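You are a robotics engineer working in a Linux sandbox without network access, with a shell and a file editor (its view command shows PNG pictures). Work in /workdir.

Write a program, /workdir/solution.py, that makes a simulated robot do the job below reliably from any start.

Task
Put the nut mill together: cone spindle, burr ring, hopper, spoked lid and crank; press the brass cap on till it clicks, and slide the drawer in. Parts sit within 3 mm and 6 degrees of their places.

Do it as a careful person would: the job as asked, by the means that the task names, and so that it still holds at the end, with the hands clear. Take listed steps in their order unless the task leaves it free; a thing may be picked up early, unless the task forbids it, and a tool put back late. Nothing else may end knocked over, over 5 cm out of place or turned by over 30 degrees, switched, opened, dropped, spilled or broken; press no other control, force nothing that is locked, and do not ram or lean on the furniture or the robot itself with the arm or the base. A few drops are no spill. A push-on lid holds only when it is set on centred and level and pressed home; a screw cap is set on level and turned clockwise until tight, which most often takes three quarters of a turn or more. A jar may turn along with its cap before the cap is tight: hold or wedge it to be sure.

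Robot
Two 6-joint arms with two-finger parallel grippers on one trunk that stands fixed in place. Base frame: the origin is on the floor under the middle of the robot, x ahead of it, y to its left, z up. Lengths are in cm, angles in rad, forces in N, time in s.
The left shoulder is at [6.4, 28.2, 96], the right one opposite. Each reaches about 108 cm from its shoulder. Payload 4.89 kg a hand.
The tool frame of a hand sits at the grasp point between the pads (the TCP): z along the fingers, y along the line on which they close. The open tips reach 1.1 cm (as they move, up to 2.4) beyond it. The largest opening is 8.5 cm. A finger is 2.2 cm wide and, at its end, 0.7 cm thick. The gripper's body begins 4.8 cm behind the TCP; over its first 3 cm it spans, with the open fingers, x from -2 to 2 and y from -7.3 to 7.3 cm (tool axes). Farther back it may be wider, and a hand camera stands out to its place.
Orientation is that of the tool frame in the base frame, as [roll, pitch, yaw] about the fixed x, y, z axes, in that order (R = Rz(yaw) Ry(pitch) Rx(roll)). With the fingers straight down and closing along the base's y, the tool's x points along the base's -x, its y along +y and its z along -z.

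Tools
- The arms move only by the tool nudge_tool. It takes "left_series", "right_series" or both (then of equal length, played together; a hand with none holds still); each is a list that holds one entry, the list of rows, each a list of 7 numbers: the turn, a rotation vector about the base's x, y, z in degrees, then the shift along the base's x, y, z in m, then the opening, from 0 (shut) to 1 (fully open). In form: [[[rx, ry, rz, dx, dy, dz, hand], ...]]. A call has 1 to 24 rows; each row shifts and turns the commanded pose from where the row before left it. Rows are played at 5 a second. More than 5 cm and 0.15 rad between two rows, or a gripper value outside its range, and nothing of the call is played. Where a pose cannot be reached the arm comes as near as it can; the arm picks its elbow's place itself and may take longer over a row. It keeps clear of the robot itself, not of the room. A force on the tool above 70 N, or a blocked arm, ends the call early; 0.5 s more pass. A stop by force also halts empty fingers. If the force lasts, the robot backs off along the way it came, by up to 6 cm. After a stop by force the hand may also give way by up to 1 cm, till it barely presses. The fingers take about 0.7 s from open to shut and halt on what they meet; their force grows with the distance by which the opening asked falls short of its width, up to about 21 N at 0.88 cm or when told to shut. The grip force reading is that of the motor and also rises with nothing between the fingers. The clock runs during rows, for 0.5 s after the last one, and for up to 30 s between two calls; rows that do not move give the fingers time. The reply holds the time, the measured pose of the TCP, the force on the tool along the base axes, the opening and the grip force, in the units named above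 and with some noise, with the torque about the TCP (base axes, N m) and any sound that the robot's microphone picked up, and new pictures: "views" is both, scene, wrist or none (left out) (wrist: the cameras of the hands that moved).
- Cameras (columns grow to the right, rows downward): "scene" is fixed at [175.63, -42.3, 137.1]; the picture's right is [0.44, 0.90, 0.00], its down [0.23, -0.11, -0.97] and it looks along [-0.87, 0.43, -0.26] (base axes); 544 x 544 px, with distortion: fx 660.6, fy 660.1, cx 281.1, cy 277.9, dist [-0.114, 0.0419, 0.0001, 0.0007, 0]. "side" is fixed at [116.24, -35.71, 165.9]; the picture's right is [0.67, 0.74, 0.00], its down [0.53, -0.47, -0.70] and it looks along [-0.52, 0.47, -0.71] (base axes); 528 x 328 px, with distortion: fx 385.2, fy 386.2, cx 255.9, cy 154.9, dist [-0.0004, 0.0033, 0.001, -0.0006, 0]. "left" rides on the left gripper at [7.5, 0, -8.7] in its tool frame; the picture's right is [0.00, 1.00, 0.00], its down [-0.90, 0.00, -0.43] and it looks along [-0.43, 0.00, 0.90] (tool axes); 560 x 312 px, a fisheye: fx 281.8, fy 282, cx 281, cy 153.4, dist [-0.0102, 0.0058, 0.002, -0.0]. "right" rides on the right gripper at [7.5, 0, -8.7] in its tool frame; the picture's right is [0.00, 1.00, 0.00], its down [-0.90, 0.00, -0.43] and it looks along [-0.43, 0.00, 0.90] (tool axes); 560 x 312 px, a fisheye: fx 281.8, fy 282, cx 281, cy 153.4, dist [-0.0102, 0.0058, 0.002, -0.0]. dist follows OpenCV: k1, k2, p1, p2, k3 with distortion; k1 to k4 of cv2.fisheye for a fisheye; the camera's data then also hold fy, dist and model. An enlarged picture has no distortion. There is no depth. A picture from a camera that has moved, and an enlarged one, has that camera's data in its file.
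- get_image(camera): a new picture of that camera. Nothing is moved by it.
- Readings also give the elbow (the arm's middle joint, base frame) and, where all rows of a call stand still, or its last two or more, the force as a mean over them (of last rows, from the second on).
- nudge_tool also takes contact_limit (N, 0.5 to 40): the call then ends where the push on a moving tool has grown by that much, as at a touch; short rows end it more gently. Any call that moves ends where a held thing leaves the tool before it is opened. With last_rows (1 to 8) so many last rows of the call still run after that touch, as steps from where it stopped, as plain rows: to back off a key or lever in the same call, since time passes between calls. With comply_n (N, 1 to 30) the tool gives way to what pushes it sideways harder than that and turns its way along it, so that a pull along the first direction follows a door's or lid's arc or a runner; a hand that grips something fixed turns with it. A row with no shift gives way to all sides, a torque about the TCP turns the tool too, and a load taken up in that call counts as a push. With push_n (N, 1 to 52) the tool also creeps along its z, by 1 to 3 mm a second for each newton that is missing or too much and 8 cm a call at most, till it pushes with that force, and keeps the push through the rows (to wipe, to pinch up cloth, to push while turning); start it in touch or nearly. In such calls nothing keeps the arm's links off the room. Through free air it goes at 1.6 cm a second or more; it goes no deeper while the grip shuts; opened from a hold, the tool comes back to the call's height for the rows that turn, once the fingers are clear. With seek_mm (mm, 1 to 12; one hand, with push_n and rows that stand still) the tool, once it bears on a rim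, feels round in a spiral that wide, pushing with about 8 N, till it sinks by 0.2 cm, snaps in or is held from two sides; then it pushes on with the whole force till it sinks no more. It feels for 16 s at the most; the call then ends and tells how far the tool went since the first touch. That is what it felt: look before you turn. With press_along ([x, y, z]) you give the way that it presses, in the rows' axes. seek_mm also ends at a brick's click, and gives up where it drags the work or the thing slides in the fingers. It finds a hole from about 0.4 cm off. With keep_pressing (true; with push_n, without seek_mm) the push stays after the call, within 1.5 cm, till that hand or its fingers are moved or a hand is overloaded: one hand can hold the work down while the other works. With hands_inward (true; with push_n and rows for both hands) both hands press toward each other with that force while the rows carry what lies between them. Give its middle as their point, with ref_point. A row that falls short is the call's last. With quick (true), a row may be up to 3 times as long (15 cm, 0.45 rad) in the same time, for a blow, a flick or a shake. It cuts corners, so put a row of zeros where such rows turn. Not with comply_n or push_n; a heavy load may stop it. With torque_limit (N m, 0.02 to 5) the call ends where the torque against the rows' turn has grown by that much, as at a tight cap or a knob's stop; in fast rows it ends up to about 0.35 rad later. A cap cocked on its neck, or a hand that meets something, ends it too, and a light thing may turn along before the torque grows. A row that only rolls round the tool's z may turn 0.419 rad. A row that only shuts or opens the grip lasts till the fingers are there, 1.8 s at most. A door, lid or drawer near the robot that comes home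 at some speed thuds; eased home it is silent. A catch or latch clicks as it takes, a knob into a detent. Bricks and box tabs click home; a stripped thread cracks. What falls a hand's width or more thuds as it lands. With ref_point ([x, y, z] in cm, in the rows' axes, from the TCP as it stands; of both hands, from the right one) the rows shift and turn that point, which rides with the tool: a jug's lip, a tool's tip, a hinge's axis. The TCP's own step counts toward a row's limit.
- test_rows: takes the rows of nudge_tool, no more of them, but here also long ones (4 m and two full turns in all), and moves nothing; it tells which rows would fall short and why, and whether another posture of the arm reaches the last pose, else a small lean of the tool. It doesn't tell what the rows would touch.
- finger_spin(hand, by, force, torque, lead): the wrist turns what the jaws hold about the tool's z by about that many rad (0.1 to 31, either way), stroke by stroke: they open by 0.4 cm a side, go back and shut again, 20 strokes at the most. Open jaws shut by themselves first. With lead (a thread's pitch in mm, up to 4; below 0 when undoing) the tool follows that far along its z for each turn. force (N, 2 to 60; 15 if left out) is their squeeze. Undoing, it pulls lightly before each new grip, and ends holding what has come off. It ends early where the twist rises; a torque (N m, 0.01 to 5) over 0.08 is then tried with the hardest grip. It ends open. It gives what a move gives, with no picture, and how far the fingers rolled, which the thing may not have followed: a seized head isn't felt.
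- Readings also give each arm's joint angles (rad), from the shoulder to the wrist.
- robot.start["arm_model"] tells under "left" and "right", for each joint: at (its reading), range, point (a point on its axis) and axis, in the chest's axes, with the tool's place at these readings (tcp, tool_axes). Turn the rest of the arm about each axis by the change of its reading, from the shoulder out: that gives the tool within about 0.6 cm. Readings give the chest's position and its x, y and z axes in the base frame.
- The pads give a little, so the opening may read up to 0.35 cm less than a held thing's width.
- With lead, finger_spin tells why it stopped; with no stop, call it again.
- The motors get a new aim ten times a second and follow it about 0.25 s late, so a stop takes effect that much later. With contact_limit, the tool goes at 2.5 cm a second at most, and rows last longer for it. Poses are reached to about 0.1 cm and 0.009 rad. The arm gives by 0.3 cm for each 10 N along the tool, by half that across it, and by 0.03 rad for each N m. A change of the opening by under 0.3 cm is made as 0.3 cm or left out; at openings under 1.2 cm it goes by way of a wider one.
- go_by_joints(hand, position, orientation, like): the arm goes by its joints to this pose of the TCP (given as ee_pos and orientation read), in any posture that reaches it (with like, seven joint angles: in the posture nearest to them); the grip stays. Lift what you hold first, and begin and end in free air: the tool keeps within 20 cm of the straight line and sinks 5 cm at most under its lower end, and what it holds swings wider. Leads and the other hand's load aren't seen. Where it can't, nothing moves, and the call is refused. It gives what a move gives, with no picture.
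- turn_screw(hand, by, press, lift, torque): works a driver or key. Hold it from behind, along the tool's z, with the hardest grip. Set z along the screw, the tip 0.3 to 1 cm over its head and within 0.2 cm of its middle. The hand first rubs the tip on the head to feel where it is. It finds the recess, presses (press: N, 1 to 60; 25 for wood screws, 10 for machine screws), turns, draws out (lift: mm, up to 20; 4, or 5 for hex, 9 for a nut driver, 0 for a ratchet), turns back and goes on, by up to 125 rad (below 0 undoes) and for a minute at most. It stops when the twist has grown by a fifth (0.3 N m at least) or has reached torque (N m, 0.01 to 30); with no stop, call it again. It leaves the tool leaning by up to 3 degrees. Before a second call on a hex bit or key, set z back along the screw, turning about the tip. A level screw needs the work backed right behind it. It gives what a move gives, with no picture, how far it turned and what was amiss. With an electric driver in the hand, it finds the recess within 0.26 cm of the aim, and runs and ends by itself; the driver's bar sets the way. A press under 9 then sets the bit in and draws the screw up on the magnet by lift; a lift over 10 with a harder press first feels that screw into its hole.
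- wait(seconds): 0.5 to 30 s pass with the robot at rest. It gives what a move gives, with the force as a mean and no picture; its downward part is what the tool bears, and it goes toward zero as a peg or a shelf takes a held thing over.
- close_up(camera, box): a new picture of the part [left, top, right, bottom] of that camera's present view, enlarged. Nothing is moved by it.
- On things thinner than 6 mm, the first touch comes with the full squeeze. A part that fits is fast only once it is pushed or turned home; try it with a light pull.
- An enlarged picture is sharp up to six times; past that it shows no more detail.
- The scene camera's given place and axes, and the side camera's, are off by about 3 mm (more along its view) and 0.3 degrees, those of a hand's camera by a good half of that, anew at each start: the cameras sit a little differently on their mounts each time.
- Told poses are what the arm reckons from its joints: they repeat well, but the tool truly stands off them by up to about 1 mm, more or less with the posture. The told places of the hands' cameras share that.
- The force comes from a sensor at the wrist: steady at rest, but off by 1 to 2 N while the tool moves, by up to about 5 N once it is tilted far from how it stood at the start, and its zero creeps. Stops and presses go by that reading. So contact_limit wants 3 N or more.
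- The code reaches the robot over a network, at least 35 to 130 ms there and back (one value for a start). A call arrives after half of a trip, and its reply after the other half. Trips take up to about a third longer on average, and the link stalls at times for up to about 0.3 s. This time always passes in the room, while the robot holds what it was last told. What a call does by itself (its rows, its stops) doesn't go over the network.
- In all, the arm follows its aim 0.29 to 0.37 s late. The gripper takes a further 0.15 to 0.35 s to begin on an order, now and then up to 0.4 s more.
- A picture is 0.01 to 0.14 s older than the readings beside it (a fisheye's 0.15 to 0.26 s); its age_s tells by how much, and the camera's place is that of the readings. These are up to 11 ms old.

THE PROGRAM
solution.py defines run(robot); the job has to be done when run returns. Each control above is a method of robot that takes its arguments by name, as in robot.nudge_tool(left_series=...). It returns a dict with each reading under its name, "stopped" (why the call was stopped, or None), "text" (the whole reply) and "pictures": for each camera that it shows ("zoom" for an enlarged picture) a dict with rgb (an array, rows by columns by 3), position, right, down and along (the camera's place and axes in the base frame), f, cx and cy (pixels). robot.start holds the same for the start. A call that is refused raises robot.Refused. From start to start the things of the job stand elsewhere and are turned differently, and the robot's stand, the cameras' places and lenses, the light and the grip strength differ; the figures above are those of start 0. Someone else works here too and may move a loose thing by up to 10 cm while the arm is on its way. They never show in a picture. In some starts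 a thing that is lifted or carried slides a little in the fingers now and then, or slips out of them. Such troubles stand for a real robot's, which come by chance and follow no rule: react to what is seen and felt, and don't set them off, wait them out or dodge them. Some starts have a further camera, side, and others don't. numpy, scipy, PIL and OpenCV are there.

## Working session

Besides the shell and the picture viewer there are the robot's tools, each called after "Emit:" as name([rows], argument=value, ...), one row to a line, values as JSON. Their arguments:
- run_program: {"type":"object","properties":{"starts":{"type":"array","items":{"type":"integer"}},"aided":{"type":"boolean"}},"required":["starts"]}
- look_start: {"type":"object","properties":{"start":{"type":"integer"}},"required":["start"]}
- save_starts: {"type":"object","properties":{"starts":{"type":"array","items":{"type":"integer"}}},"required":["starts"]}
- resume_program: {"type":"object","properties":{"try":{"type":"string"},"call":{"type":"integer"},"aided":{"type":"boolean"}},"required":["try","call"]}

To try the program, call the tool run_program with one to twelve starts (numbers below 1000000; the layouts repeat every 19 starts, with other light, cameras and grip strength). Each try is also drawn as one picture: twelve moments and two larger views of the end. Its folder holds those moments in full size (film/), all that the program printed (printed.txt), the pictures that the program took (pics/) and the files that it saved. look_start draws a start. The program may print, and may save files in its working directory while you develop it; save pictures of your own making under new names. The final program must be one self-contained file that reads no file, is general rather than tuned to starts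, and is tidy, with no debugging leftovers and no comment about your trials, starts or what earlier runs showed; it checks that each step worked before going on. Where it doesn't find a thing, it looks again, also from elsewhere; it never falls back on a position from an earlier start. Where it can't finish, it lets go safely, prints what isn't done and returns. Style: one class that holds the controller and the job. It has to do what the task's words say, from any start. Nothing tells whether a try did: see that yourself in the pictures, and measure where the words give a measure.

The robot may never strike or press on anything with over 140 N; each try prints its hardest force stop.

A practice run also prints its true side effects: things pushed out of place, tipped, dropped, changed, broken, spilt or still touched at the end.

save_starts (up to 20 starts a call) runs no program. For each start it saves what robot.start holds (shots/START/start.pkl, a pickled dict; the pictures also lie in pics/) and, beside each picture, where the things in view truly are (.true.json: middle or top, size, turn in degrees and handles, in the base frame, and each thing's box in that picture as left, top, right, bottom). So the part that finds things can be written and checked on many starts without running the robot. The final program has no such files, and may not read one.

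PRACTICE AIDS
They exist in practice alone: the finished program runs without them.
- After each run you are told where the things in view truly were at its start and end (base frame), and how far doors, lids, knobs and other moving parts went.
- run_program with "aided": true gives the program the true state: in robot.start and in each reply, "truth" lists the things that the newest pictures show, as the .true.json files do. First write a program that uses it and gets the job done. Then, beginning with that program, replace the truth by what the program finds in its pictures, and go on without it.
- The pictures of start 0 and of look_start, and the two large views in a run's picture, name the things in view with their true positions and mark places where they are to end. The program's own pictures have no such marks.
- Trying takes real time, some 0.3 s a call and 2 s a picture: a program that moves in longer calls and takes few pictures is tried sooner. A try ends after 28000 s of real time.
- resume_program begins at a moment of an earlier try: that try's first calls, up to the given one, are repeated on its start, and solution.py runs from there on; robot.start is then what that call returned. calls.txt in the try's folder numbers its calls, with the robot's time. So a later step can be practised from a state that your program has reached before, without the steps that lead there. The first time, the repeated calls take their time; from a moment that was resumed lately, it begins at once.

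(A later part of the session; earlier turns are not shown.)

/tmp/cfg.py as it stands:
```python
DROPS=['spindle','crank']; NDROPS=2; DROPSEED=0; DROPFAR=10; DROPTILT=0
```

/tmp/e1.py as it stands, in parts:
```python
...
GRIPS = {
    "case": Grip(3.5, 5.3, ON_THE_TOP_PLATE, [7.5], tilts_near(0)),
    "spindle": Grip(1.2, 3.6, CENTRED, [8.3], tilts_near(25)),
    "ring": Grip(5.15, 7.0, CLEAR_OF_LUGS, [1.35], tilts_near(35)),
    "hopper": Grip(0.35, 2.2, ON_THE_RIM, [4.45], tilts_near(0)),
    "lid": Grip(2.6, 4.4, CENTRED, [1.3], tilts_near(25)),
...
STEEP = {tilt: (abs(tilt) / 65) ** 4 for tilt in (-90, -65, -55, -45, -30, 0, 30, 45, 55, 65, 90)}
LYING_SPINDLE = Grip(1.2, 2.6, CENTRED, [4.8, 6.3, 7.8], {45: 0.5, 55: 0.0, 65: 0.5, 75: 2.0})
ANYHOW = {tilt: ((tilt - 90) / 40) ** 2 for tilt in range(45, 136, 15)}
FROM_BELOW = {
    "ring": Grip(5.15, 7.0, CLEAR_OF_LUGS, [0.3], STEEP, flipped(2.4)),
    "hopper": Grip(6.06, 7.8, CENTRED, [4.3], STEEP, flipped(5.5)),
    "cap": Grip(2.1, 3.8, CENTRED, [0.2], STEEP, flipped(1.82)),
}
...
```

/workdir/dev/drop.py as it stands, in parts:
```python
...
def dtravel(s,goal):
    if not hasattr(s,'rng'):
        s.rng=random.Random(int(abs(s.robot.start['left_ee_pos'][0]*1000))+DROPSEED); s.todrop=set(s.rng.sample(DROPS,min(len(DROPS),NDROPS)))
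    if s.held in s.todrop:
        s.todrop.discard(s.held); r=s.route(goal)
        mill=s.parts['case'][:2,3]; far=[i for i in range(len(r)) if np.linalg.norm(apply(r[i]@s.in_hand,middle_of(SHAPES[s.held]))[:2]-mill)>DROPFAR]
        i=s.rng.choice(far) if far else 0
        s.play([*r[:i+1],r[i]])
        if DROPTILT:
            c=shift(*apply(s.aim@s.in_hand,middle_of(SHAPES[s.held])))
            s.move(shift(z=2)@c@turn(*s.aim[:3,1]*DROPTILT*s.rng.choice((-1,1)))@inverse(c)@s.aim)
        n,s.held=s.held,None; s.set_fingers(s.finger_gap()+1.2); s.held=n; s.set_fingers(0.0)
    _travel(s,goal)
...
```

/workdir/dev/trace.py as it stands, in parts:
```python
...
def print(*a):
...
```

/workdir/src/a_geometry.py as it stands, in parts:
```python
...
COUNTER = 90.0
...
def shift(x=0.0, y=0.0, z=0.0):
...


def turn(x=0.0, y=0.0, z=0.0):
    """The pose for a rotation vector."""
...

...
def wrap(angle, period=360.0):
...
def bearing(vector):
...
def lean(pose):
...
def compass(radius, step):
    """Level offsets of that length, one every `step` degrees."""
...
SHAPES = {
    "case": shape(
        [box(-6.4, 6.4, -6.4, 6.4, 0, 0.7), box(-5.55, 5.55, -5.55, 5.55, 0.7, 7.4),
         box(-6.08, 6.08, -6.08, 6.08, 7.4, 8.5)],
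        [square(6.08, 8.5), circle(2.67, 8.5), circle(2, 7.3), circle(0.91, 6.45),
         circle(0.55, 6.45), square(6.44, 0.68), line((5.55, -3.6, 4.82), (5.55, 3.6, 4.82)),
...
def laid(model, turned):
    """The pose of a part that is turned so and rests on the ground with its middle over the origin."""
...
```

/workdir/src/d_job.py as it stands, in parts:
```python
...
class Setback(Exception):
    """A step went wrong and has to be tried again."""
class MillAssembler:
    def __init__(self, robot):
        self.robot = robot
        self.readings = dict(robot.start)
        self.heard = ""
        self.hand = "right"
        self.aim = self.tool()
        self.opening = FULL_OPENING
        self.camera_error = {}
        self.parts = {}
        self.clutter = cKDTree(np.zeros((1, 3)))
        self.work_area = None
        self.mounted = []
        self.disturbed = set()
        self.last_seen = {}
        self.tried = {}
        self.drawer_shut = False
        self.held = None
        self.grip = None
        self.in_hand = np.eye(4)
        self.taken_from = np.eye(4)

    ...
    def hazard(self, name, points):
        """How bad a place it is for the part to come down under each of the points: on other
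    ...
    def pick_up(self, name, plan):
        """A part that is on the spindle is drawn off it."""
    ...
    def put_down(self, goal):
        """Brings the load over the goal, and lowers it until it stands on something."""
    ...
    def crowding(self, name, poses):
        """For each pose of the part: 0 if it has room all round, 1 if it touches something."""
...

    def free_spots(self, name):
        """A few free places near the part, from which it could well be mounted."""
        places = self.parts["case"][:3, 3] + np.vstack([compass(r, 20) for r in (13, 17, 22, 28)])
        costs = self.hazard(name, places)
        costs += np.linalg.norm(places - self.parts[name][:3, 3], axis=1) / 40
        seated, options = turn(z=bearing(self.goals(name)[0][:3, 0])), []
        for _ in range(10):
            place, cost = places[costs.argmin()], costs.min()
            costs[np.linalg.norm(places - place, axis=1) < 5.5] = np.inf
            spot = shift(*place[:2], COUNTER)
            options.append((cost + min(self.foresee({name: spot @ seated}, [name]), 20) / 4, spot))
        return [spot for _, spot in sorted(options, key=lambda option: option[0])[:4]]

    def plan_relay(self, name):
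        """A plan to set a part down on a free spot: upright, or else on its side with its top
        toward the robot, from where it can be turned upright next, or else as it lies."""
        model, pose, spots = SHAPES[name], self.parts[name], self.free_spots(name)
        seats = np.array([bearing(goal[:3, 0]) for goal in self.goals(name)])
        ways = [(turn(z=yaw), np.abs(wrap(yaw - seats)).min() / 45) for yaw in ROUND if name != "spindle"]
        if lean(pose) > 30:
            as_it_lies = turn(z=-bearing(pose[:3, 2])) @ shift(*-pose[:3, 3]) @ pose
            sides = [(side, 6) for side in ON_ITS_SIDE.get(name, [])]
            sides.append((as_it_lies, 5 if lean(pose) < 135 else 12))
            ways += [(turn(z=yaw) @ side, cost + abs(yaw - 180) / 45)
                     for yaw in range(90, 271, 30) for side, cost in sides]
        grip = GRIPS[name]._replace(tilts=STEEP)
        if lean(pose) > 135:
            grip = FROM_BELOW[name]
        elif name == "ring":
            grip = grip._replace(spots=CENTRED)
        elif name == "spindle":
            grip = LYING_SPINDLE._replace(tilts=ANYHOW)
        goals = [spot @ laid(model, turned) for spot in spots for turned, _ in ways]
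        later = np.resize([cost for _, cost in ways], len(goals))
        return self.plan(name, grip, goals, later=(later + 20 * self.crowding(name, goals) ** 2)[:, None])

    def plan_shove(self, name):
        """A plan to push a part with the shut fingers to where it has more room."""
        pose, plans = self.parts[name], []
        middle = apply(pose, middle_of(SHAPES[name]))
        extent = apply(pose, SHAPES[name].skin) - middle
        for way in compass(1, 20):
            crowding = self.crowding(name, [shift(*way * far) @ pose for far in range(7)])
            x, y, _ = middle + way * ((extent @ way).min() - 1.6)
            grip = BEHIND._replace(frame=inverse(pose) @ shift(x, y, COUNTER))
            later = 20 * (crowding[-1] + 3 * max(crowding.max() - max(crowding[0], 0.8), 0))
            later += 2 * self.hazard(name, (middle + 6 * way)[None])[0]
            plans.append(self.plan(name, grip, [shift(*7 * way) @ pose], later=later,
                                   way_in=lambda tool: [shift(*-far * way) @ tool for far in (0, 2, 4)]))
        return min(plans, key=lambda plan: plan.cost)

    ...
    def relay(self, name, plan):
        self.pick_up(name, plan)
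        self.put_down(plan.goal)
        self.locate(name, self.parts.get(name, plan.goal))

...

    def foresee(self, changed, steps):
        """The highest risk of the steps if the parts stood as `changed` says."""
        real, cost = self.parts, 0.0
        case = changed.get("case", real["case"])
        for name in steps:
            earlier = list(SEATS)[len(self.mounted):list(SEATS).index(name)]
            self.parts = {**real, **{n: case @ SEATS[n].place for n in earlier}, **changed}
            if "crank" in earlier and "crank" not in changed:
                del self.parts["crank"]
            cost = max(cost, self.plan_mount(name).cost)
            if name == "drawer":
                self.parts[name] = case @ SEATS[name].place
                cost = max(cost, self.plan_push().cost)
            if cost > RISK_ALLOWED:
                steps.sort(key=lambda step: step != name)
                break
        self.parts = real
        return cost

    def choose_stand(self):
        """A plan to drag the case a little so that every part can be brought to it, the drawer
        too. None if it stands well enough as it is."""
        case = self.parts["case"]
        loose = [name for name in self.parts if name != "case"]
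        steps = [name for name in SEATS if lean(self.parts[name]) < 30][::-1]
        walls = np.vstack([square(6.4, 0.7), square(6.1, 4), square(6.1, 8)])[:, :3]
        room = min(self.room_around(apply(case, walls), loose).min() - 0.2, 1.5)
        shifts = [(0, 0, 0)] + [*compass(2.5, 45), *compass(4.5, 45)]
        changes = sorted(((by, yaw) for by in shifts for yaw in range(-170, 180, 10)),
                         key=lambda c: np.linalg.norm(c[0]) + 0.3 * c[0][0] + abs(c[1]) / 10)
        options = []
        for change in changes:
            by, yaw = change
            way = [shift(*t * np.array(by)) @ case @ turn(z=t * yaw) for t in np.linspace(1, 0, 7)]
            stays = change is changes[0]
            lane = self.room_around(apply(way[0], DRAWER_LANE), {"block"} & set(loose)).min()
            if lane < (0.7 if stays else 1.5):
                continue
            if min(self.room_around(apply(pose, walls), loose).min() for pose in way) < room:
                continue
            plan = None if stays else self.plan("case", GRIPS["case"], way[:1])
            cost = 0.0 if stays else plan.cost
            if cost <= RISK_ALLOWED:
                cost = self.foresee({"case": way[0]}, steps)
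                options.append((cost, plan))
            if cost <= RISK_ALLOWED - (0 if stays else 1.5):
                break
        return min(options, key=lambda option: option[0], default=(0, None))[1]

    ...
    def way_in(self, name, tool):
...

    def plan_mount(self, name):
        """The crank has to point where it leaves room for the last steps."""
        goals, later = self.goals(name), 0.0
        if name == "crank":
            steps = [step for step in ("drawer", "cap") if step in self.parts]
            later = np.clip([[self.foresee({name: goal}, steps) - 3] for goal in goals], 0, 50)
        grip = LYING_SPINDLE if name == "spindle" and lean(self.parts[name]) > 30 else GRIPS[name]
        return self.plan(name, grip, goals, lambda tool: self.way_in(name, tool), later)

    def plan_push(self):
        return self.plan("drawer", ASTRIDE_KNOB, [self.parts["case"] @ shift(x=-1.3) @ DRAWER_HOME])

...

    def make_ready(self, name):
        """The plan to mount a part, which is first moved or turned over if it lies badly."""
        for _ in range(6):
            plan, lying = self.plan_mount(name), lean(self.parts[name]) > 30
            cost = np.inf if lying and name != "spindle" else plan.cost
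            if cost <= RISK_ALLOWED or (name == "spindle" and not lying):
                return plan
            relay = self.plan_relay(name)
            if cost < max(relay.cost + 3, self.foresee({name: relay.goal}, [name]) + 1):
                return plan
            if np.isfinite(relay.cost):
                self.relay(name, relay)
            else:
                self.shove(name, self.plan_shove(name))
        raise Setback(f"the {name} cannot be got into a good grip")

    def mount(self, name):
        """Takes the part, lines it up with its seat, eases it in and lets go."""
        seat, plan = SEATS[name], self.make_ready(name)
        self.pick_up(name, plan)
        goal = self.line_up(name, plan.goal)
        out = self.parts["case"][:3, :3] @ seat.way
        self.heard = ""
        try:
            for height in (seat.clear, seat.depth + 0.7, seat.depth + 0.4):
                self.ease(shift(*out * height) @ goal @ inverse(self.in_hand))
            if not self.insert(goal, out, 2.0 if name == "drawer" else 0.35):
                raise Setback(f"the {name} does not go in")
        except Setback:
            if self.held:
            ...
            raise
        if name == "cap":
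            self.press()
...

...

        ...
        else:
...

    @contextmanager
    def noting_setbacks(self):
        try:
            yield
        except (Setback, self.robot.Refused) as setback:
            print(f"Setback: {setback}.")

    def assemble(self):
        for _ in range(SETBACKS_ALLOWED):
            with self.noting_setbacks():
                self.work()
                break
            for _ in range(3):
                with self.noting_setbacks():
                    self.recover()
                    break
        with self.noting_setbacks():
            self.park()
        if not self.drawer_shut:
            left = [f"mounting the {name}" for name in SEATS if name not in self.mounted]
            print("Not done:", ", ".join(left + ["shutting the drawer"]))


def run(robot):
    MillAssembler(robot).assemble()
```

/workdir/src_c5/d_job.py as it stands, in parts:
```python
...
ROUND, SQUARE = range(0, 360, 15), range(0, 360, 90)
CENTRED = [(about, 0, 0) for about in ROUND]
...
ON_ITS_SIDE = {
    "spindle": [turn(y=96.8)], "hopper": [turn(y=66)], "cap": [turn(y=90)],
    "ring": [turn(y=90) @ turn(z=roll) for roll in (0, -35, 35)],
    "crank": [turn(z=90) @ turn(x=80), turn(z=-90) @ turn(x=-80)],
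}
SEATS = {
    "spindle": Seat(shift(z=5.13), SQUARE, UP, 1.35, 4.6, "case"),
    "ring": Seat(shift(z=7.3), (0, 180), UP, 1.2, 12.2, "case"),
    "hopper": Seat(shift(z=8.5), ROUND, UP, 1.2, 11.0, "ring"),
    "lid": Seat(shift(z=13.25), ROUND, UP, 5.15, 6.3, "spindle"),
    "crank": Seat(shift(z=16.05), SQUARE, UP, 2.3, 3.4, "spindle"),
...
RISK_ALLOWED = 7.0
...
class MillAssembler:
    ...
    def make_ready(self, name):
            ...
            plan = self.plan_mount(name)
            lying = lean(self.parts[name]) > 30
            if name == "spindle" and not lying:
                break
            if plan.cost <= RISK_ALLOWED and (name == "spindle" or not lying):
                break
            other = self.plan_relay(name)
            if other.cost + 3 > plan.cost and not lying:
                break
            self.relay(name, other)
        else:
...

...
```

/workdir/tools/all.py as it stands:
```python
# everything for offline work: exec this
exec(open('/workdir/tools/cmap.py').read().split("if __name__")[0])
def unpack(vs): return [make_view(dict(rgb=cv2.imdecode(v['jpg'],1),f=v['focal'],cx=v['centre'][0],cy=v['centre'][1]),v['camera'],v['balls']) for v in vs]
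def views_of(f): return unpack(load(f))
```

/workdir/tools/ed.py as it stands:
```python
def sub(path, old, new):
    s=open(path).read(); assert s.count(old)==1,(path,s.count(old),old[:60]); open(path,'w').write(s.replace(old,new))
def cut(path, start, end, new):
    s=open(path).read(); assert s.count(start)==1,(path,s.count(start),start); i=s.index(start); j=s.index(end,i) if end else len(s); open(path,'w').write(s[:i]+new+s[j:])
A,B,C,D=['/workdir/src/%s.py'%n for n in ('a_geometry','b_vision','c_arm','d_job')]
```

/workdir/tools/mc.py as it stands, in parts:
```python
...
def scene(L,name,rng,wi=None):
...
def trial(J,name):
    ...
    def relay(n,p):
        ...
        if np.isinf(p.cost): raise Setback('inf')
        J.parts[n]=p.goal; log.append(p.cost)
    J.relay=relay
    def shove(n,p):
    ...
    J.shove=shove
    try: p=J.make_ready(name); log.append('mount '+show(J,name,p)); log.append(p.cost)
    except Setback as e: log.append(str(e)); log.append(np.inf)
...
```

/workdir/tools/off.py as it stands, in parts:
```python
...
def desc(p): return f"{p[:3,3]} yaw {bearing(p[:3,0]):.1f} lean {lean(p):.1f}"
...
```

```bash
cd /workdir; cat > /tmp/e7.py <<'E'
exec(open('/workdir/tools/ed.py').read())
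cut(D,'''    def free_spots(self, name):''','''    def plan_shove(self, name):''','''    def free_spots(self, name):
        """A few free places near the part, each with a cost for how hard it is to go on from it."""
        places = self.parts["case"][:3, 3] + np.vstack([compass(r, 20) for r in (13, 17, 22, 28)])
        costs = self.hazard(name, places)
        costs += np.linalg.norm(places - self.parts[name][:3, 3], axis=1) / 40
        seated, spots = turn(z=bearing(self.goals(name)[0][:3, 0])), []
        for _ in range(12):
            place, cost = places[costs.argmin()], costs.min()
            costs[np.linalg.norm(places - place, axis=1) < 5.5] = np.inf
            spot = shift(*place[:2], COUNTER)
            with self.supposing({name: spot @ seated}):
                spots.append((spot, cost + np.clip(self.plan_seating(name).cost - 4, 0, 10)))
        return sorted(spots, key=lambda spot: spot[1])[:5]

    def plan_relay(self, name):
        """A plan to set a part down on a free spot: upright, or else on its side with its top
        toward the robot, from where it can be turned upright next, or else as it lies."""
        model, pose = SHAPES[name], self.parts[name]
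        seats = np.array([bearing(goal[:3, 0]) for goal in self.goals(name)])
        ways = [(turn(z=yaw), np.abs(wrap(yaw - seats)).min() / 45) for yaw in ROUND if name != "spindle"]
        if lean(pose) > 30:
            as_it_lies = turn(z=-bearing(pose[:3, 2])) @ shift(*-pose[:3, 3]) @ pose
            sides = [(side, 6) for side in ON_ITS_SIDE.get(name, [])]
            sides.append((as_it_lies, 5 if lean(pose) < 135 else 25))
            ways += [(turn(z=yaw) @ side, cost + abs(yaw - 180) / 45)
                     for yaw in range(60, 301, 30) for side, cost in sides]
        grip = GRIPS[name]._replace(tilts=STEEP)
        if lean(pose) > 135:
            grip = FROM_BELOW[name]
        elif name == "ring":
            grip = grip._replace(spots=CENTRED)
        elif name == "spindle":
            grip = LYING_SPINDLE._replace(tilts=ANYHOW)
        options = list(product(self.free_spots(name), ways))
        goals = [spot @ laid(model, turned) for (spot, _), (turned, _) in options]
        later = np.array([here + so for (_, here), (_, so) in options])
        later += 20 * self.crowding(name, goals) ** 2
        return self.plan(name, grip, goals, later=later[:, None] - min(cost for (_, cost), _ in options))

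''')
cut(D,'''    def foresee(self, changed, steps):''','''    def choose_stand(self):''','''    @contextmanager
    def supposing(self, changed):
        """Lets the parts stand as `changed` says for a while, to plan ahead."""
        real, self.parts = self.parts, {**self.parts, **changed}
        try:
            yield
        finally:
            self.parts = real

    def foresee(self, changed, steps):
        """The highest risk of the steps if the parts stood as `changed` says. A step that is too
        risky is moved to the front of the list, to be tried first next time."""
        case, cost = changed.get("case", self.parts["case"]), 0.0
        for name in steps:
            earlier = list(SEATS)[len(self.mounted):list(SEATS).index(name)]
            with self.supposing({**{part: case @ SEATS[part].place for part in earlier}, **changed}):
                if "crank" in earlier and "crank" not in changed:
                    del self.parts["crank"]
                cost = max(cost, self.plan_mount(name).cost)
                if name == "drawer":
                    self.parts[name] = case @ SEATS[name].place
                    cost = max(cost, self.plan_push().cost)
            if cost > RISK_ALLOWED:
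                steps.sort(key=lambda step: step != name)
                break
        return cost

''')
cut(D,'''    def plan_mount(self, name):''','''    def plan_push(self):''','''    def plan_seating(self, name, later=0.0):
        grip = LYING_SPINDLE if name == "spindle" and lean(self.parts[name]) > 30 else GRIPS[name]
        return self.plan(name, grip, self.goals(name), lambda tool: self.way_in(name, tool), later)

    def plan_mount(self, name):
        """The crank has to point where it leaves room for the last steps."""
        if name != "crank":
            return self.plan_seating(name)
        steps = [step for step in ("drawer", "cap") if step in self.parts]
        risks = [[self.foresee({name: goal}, steps)] for goal in self.goals(name)]
        return self.plan_seating(name, np.clip(np.array(risks) - 3, 0, 50))

''')
cut(D,'''            plan, lying = self.plan_mount(name), lean''','''            if np.isfinite(relay.cost):''','''            lying = lean(self.parts[name]) > 30
            cost = np.inf if lying and name != "spindle" else self.plan_seating(name).cost
            if cost <= RISK_ALLOWED or (name == "spindle" and not lying):
                return self.plan_mount(name)
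            relay = self.plan_relay(name)
            with self.supposing({name: relay.goal}):
                if cost < max(relay.cost + 3, self.plan_seating(name).cost + 1):
                    break
''')
cut(D,'''    def make_ready(self, name):''','''    def mount(self, name):''','''    def make_ready(self, name):
        """Moves a part or turns it over if it lies so that it cannot well be mounted."""
        for _ in range(6):
            lying = lean(self.parts[name]) > 30
            cost = np.inf if lying and name != "spindle" else self.plan_seating(name).cost
            if cost <= RISK_ALLOWED or (name == "spindle" and not lying):
                return
            relay = self.plan_relay(name)
            with self.supposing({name: relay.goal}):
                if cost < max(relay.cost + 3, self.plan_seating(name).cost + 1):
                    return
            if np.isfinite(relay.cost):
                self.relay(name, relay)
            else:
                self.shove(name, self.plan_shove(name))
        raise Setback(f"the {name} cannot be got into a good grip")

''')
sub(D,'''        seat, plan = SEATS[name], self.make_ready(name)
''','''        self.make_ready(name)
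        seat, plan = SEATS[name], self.plan_mount(name)
''')
E
python3 /tmp/e7.py; sed -i "s/try: p=J.make_ready(name); /try: J.make_ready(name); p=J.plan_mount(name); /" tools/mc.py; timeout 500 python3 -u tools/mc.py 76,243,210,26,18 0 | cut -c1-300
```

```text
BAD 76 10 drawer lean 0 gap 0.8 relay l tilt -30->-30 c 1.2 ->lean 0 | relay l tilt -30->-30 c 1.2 ->lean 0 | relay l tilt -30->-30 c 1.2 ->lean 0 | relay l tilt -30->-30 c 1.2 ->lean 0 | relay l tilt -30->-30 c 1.2 ->lean 0 | relay l tilt -30->-30 c 1.2 ->lean 0 | the drawer cannot be got into a go
BAD 243 17 cap lean 180 gap 1.3 relay l tilt -30->-30 c 27.9 ->lean 180 | relay l tilt -30->-30 c 27.7 ->lean 180 | relay l tilt -30->-30 c 27.7 ->lean 180 | relay l tilt -30->-30 c 27.7 ->lean 180 | relay l tilt -30->-30 c 27.7 ->lean 180 | relay l tilt -30->-30 c 27.7 ->lean 180 | the cap cannot b
hi  210 5 spindle lean 97 gap 1.2 relay l tilt 8->8 c 15.6 ->lean 97 | mount r tilt -40->55 c 2.2 ->lean 0 18s
hi  26 16 cap lean 180 gap 1.5 relay l tilt 30->30 c 27.8 ->lean 180 | relay r tilt 55->-35 c 11.1 ->lean 90 | relay l tilt 60->-30 c 3.1 ->lean 0 | mount l tilt 25->25 c 2.7 ->lean 0 39s
hi  18 16 crank lean 80 gap 0.5 SHOVE l tilt 0->0 c 45.5 ->lean 80[7. 0.] | relay l tilt 33->-45 c 4.2 ->lean 0 | mount l tilt 25->25 c 5.4 ->lean 0 22s
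```

```bash
cd /workdir; cat > /tmp/t7.py <<'E'
import sys; sys.argv=sys.argv[:1]
exec(open('/workdir/tools/mc.py').read())
for k in (76,243):
    rng=np.random.default_rng(k); names=list(SEATS); name=names[k%7]; L=int(rng.integers(19)); J=scene(L,name,rng)
    print(desc(J.parts['case']),desc(J.parts[name]),desc(J.parts['crank']))
    for s,c in J.free_spots(name): print(s[:2,3],round(c,1))
    p=J.plan_relay(name); print(desc(p.goal))
    if k==76:
      for yaw in (150,161,165,180):
        with J.supposing({name:shift(*p.goal[:3,3])@turn(z=yaw)}): print(yaw,J.plan_seating(name).cost)
E
timeout 550 python3 -u /tmp/t7.py
```

```text
[67.15 12.45 90.  ] yaw 161.0 lean 0.0 [59.36 25.49 90.  ] yaw 0.7 lean 0.0 [ 67.15  12.45 106.05] yaw -109.0 lean 0.0
[56.15 31.5 ] 0.2
[54.13 23.38] 0.7
[58.65 -2.27] 0.8
[64.2  -4.29] 0.8
[ 62.29 -15.12] 1.1
[57.77 30.57 90.  ] yaw 150.0 lean 0.0
150 inf
161 3.938474169729134
165 3.910419672134543
180 3.910419672134543
[75.31 17.79 90.  ] yaw 100.1 lean 0.0 [69.44 31.42 91.82] yaw -164.7 lean 180.0 [ 75.31  17.79 106.05] yaw -169.9 lean 0.0
[73.05 30.59] 0.1
[71.49 39.46] 0.2
[63.09 13.34] 0.5
[79.13 39.46] 0.6
[62.29  6.86] 0.6
[71.49 39.46 91.82] yaw -0.0 lean 180.0
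```

```bash
cd /workdir; cat > /tmp/e8.py <<'E'
exec(open('/workdir/tools/ed.py').read())
sub(D,'''        seated, spots = turn(z=bearing(self.goals(name)[0][:3, 0])), []
''','''        for place in self.put_at.get(name, []):
            costs += 2 * (np.linalg.norm((places - place)[:, :2], axis=1) < 9)
        seated, spots = turn(z=bearing(self.goals(name)[0][:3, 0])), []
''')
sub(D,'''        self.tried = {}
''','''        self.tried = {}
        self.put_at = {}
''')
sub(D,'''        self.pick_up(name, plan)
        self.put_down(plan.goal)
''','''        self.put_at.setdefault(name, []).append(plan.goal[:3, 3])
        self.pick_up(name, plan)
        self.put_down(plan.goal)
''')
E
python3 /tmp/e8.py; sed -i "s/J.parts\[n\]=p.goal; log.append(p.cost)/J.parts[n]=p.goal; log.append(p.cost); J.put_at.setdefault(n,[]).append(p.goal[:3,3])/" tools/mc.py; timeout 500 python3 -u tools/mc.py 76,243 0 | cut -c1-330
echo "DROPS=['spindle','cap']; NDROPS=2; DROPSEED=0; DROPFAR=10; DROPTILT=0" > /tmp/cfg.py; ./dev.sh /tmp/cfg.py dev/drop.py; rm -f log.txt; cat dev.sh mk.sh
```

```text
ok  76 10 drawer lean 0 gap 0.8 relay l tilt -30->-30 c 1.2 ->lean 0 | relay l tilt -30->-30 c 2.3 ->lean 0 | relay l tilt 0->0 c 2.2 ->lean 0 | mount r tilt 25->25 c 3.9 ->lean 0 12s
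hi  243 17 cap lean 180 gap 1.3 relay l tilt -30->-30 c 27.9 ->lean 180 | relay l tilt -30->-30 c 27.7 ->lean 180 | relay r tilt 55->-35 c 10.1 ->lean 90 | relay r tilt -45->45 c 2.9 ->lean 0 | mount l tilt 25->25 c 2.7 ->lean 0 96s
#!/bin/bash
cd /workdir; cat src/a_geometry.py src/b_vision.py src/c_arm.py src/d_job.py dev/trace.py "$@" > solution.py; python3 -c "exec(open('solution.py').read())"
#!/bin/bash
cat "$@" > /workdir/solution.py
```

```bash
cd /workdir; sed -i 's/        if DROPTILT:/        if DROPTILT and s.rng.random()<0.7:/' dev/drop.py; echo "DROPS=['spindle','cap']; NDROPS=2; DROPSEED=0; DROPFAR=10; DROPTILT=20" > /tmp/cfg.py; ./dev.sh /tmp/cfg.py dev/drop.py; rm -f log.txt
```

```text
(no output)
```

Emit:
run_program(starts=[33,36,16,32])

```text
start 33: the program ran to its end; ended at 1029 s after 443 calls; force stops 0; side effects: none; picture: runs/025_start33/film.png
truly, at the start (base frame, cm): nut mill case middle [71.3, -6.5, 94.2], turned -105.0 degrees; cone spindle middle [84.3, 10.4, 97.1], turned -108.0 degrees; burr ring middle [58.0, -9.8, 91.2], turned -65.0 degrees; hopper middle [77.9, -28.7, 92.7], turned 19.0 degrees; spoked lid middle [62.9, -29.0, 91.3], turned 93.0 degrees; crank middle [87.4, 20.3, 92.0], turned 166.0 degrees; mill drawer middle [66.8, 17.9, 92.2], turned -70.0 degrees; brass cap middle [74.8, 29.5, 90.9], turned 113.0 degrees
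truly, at the end (base frame, cm): nut mill case middle [71.3, -6.5, 94.2], turned -105.0 degrees; cone spindle middle [71.3, -6.5, 101.7], turned -113.0 degrees; burr ring middle [71.3, -6.5, 98.5], turned -105.0 degrees; hopper middle [71.3, -6.4, 101.2], turned 20.0 degrees; spoked lid middle [71.3, -6.5, 104.6], turned 85.0 degrees; crank middle [72.9, -2.6, 107.8], turned 67.0 degrees; mill drawer middle [68.8, -5.8, 93.2], turned -105.0 degrees; brass cap middle [71.3, -6.4, 108.3], turned -26.0 degrees
truly, parts that move: hanging ring turns from -80 (shut) to 80 (open) degrees: -0 at the start, -0 to -0 on the way, -0 at the end; kitchen scale tare button slides from 0 (shut) to 2 (open) mm: -0 at the start, -0 to -0 on the way, -0 at the end
t166 !SLIP spindle at [74.03  6.43 96.65] yaw 73.5 lean 0.2 case [71.29 -6.35] heard 
t166 Setback: the spindle slipped out of the fingers.
t656 !SLIP cap at [73.75 25.05 97.75] yaw -0.5 lean 19.5 case [71.3  -6.66] heard 
t656 Setback: the cap slipped out of the fingers.

start 36: the program ran to its end; ended at 1797 s after 702 calls; force stops 0; side effects: none; picture: runs/025_start36/film.png
truly, at the start (base frame, cm): nut mill case middle [77.9, 17.6, 94.2], turned 170.0 degrees; cone spindle middle [83.4, 31.5, 97.1], turned -86.0 degrees; burr ring middle [80.0, -10.5, 91.2], turned 169.0 degrees; hopper middle [74.5, 2.0, 92.7], turned -91.0 degrees; spoked lid middle [60.6, -6.6, 91.3], turned -46.0 degrees; crank middle [77.1, 44.5, 92.0], turned 152.0 degrees; mill drawer middle [62.2, 27.0, 92.2], turned 176.0 degrees; brass cap middle [64.9, 45.1, 90.9], turned -56.0 degrees; spindle block middle [83.4, 31.5, 90.9], turned -86.0 degrees
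truly, at the end (base frame, cm): nut mill case middle [75.5, 17.8, 94.2], turned -171.0 degrees; cone spindle middle [75.5, 17.9, 101.7], turned 177.0 degrees; burr ring middle [75.5, 17.9, 98.5], turned -172.0 degrees; hopper middle [75.5, 17.9, 101.2], turned -113.0 degrees; spoked lid middle [75.5, 17.9, 104.6], turned -43.0 degrees; crank middle [71.3, 18.1, 107.8], turned 177.0 degrees; mill drawer middle [75.1, 20.4, 93.2], turned -171.0 degrees; brass cap middle [75.4, 17.9, 108.3], turned 16.0 degrees
truly, parts that move: kitchen scale tare button slides from 0 (shut) to 2 (open) mm: -0 at the start, -0 to -0 on the way, -0 at the end
t203 !SLIP spindle at [80.56 32.42 98.97] yaw 2.8 lean 19.7 case [75.37 17.88] heard 
t203 Setback: the spindle slipped out of the fingers.
t416 Setback: the spindle did not stay where it was put.
t631 Setback: the spindle is not where it was.
t844 Setback: the spindle did not stay where it was put.
t1443 !SLIP cap at [66.53 43.35 96.19] yaw -1.6 lean 20.3 case [75.45 17.8 ] heard 
t1443 Setback: the cap slipped out of the fingers.

start 16: the program ran to its end; ended at 2079 s after 789 calls; force stops 0; side effects: none; picture: runs/025_start16/film.png
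truly, at the start (base frame, cm): nut mill case middle [87.7, 17.7, 94.2], turned -86.0 degrees; cone spindle middle [93.7, 33.4, 97.1], turned -111.0 degrees; burr ring middle [72.0, 10.5, 91.2], turned 97.0 degrees; hopper middle [89.1, 2.0, 92.7], turned -93.0 degrees; spoked lid middle [75.4, -9.6, 91.3], turned -157.0 degrees; crank middle [73.5, 52.0, 92.0], turned -124.0 degrees; mill drawer middle [78.4, 37.4, 92.2], turned -72.0 degrees; brass cap middle [72.6, 20.7, 90.9], turned 49.0 degrees
truly, at the end (base frame, cm): nut mill case middle [87.7, 17.7, 94.2], turned -86.0 degrees; cone spindle middle [87.8, 17.6, 101.7], turned -79.0 degrees; burr ring middle [87.7, 17.7, 98.5], turned 95.0 degrees; hopper middle [87.7, 17.6, 101.2], turned -88.0 degrees; spoked lid middle [87.8, 17.6, 104.6], turned -169.0 degrees; crank middle [88.6, 13.4, 107.7], turned -79.0 degrees; mill drawer middle [78.4, 37.5, 92.2], turned -72.0 degrees; brass cap middle [85.2, 34.3, 91.0], turned -56.0 degrees
truly, parts that move: kitchen scale tare button slides from 0 (shut) to 2 (open) mm: -0 at the start, -0 to -0 on the way, -0 at the end
t159 !SLIP spindle at [84.63 31.24 99.04] yaw 80.5 lean 19.8 case [87.65 17.72] heard 
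t159 Setback: the spindle slipped out of the fingers.
t360 Setback: the spindle did not stay where it was put.
t565 !SLIP spindle at [ 84.54  37.25 103.05] yaw 161.0 lean 99.8 case [87.72 17.58] heard 
t565 Setback: the spindle slipped out of the fingers.
t771 Setback: the spindle did not stay where it was put.
t1057 !SLIP spindle at [77.18  2.67 95.07] yaw -112.3 lean 96.7 case [87.73 17.6 ] heard 
t1057 Setback: the spindle slipped out of the fingers.
t1297 Setback: the spindle is not to be seen.
t1591 !SLIP spindle at [75.54 19.77 94.91] yaw 91.3 lean 96.2 case [87.63 17.58] heard 
t1591 Setback: the spindle slipped out of the fingers.
t2070 !SLIP cap at [ 75.29  19.26 103.1 ] yaw -3.6 lean 19.8 case [87.78 17.53] heard 
t2070 Setback: the cap slipped out of the fingers.
t2078 Not done: mounting the cap, mounting the drawer, shutting the drawer

start 32: the program ran to its end; ended at 1886 s after 592 calls; force stops 0; side effects: none; picture: runs/025_start32/film.png
truly, at the start (base frame, cm): nut mill case middle [63.9, 4.7, 94.2], turned -93.0 degrees; cone spindle middle [72.0, 17.2, 97.1], turned -95.0 degrees; burr ring middle [49.4, -7.3, 91.2], turned 117.0 degrees; hopper middle [61.3, -11.8, 92.7], turned -99.0 degrees; spoked lid middle [64.8, -26.0, 91.3], turned -157.0 degrees; crank middle [56.4, 26.7, 92.0], turned -106.0 degrees; mill drawer middle [50.2, 10.2, 92.2], turned 172.0 degrees; brass cap middle [54.6, 35.9, 90.9], turned -73.0 degrees; spindle block middle [72.0, 17.2, 90.9], turned -95.0 degrees; teaspoon middle [78.5, -22.0, 90.7], turned -82.0 degrees; dried date middle [80.2, -5.6, 91.5], turned -95.0 degrees; drinking glass middle [84.5, 6.0, 95.5], turned -90.0 degrees
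truly, at the end (base frame, cm): nut mill case middle [63.9, 4.7, 94.2], turned -93.0 degrees; cone spindle middle [69.9, 13.1, 96.7], turned -86.0 degrees; burr ring middle [49.4, -7.3, 91.2], turned 117.0 degrees; hopper middle [61.3, -11.8, 92.7], turned -99.0 degrees; spoked lid middle [64.8, -26.0, 91.3], turned -157.0 degrees; crank middle [56.4, 26.7, 92.0], turned -106.0 degrees; mill drawer middle [50.2, 10.2, 92.2], turned 172.0 degrees; brass cap middle [54.6, 35.9, 90.9], turned -73.0 degrees
truly, parts that move: hanging ring turns from -80 (shut) to 80 (open) degrees: -0 at the start, -0 to -0 on the way, -0 at the end; kitchen scale tare button slides from 0 (shut) to 2 (open) mm: -0 at the start, -0 to -0 on the way, -0 at the end
t164 !SLIP spindle at [70.54 19.56 97.21] yaw 84.8 lean 20.2 case [63.79  4.79] heard 
t164 Setback: the spindle slipped out of the fingers.
t406 Setback: the spindle is not to be seen.
t645 Setback: the spindle is not to be seen.
t878 Setback: the spindle is not to be seen.
t1134 Setback: the spindle is not to be seen.
t1379 Setback: the spindle is not to be seen.
t1604 Setback: the spindle is not to be seen.
t1846 Setback: the spindle is not to be seen.
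t1886 Not done: mounting the spindle, mounting the ring, mounting the hopper, mounting the lid, mounting the crank, mounting the cap, mounting the drawer, shutting the drawer
```

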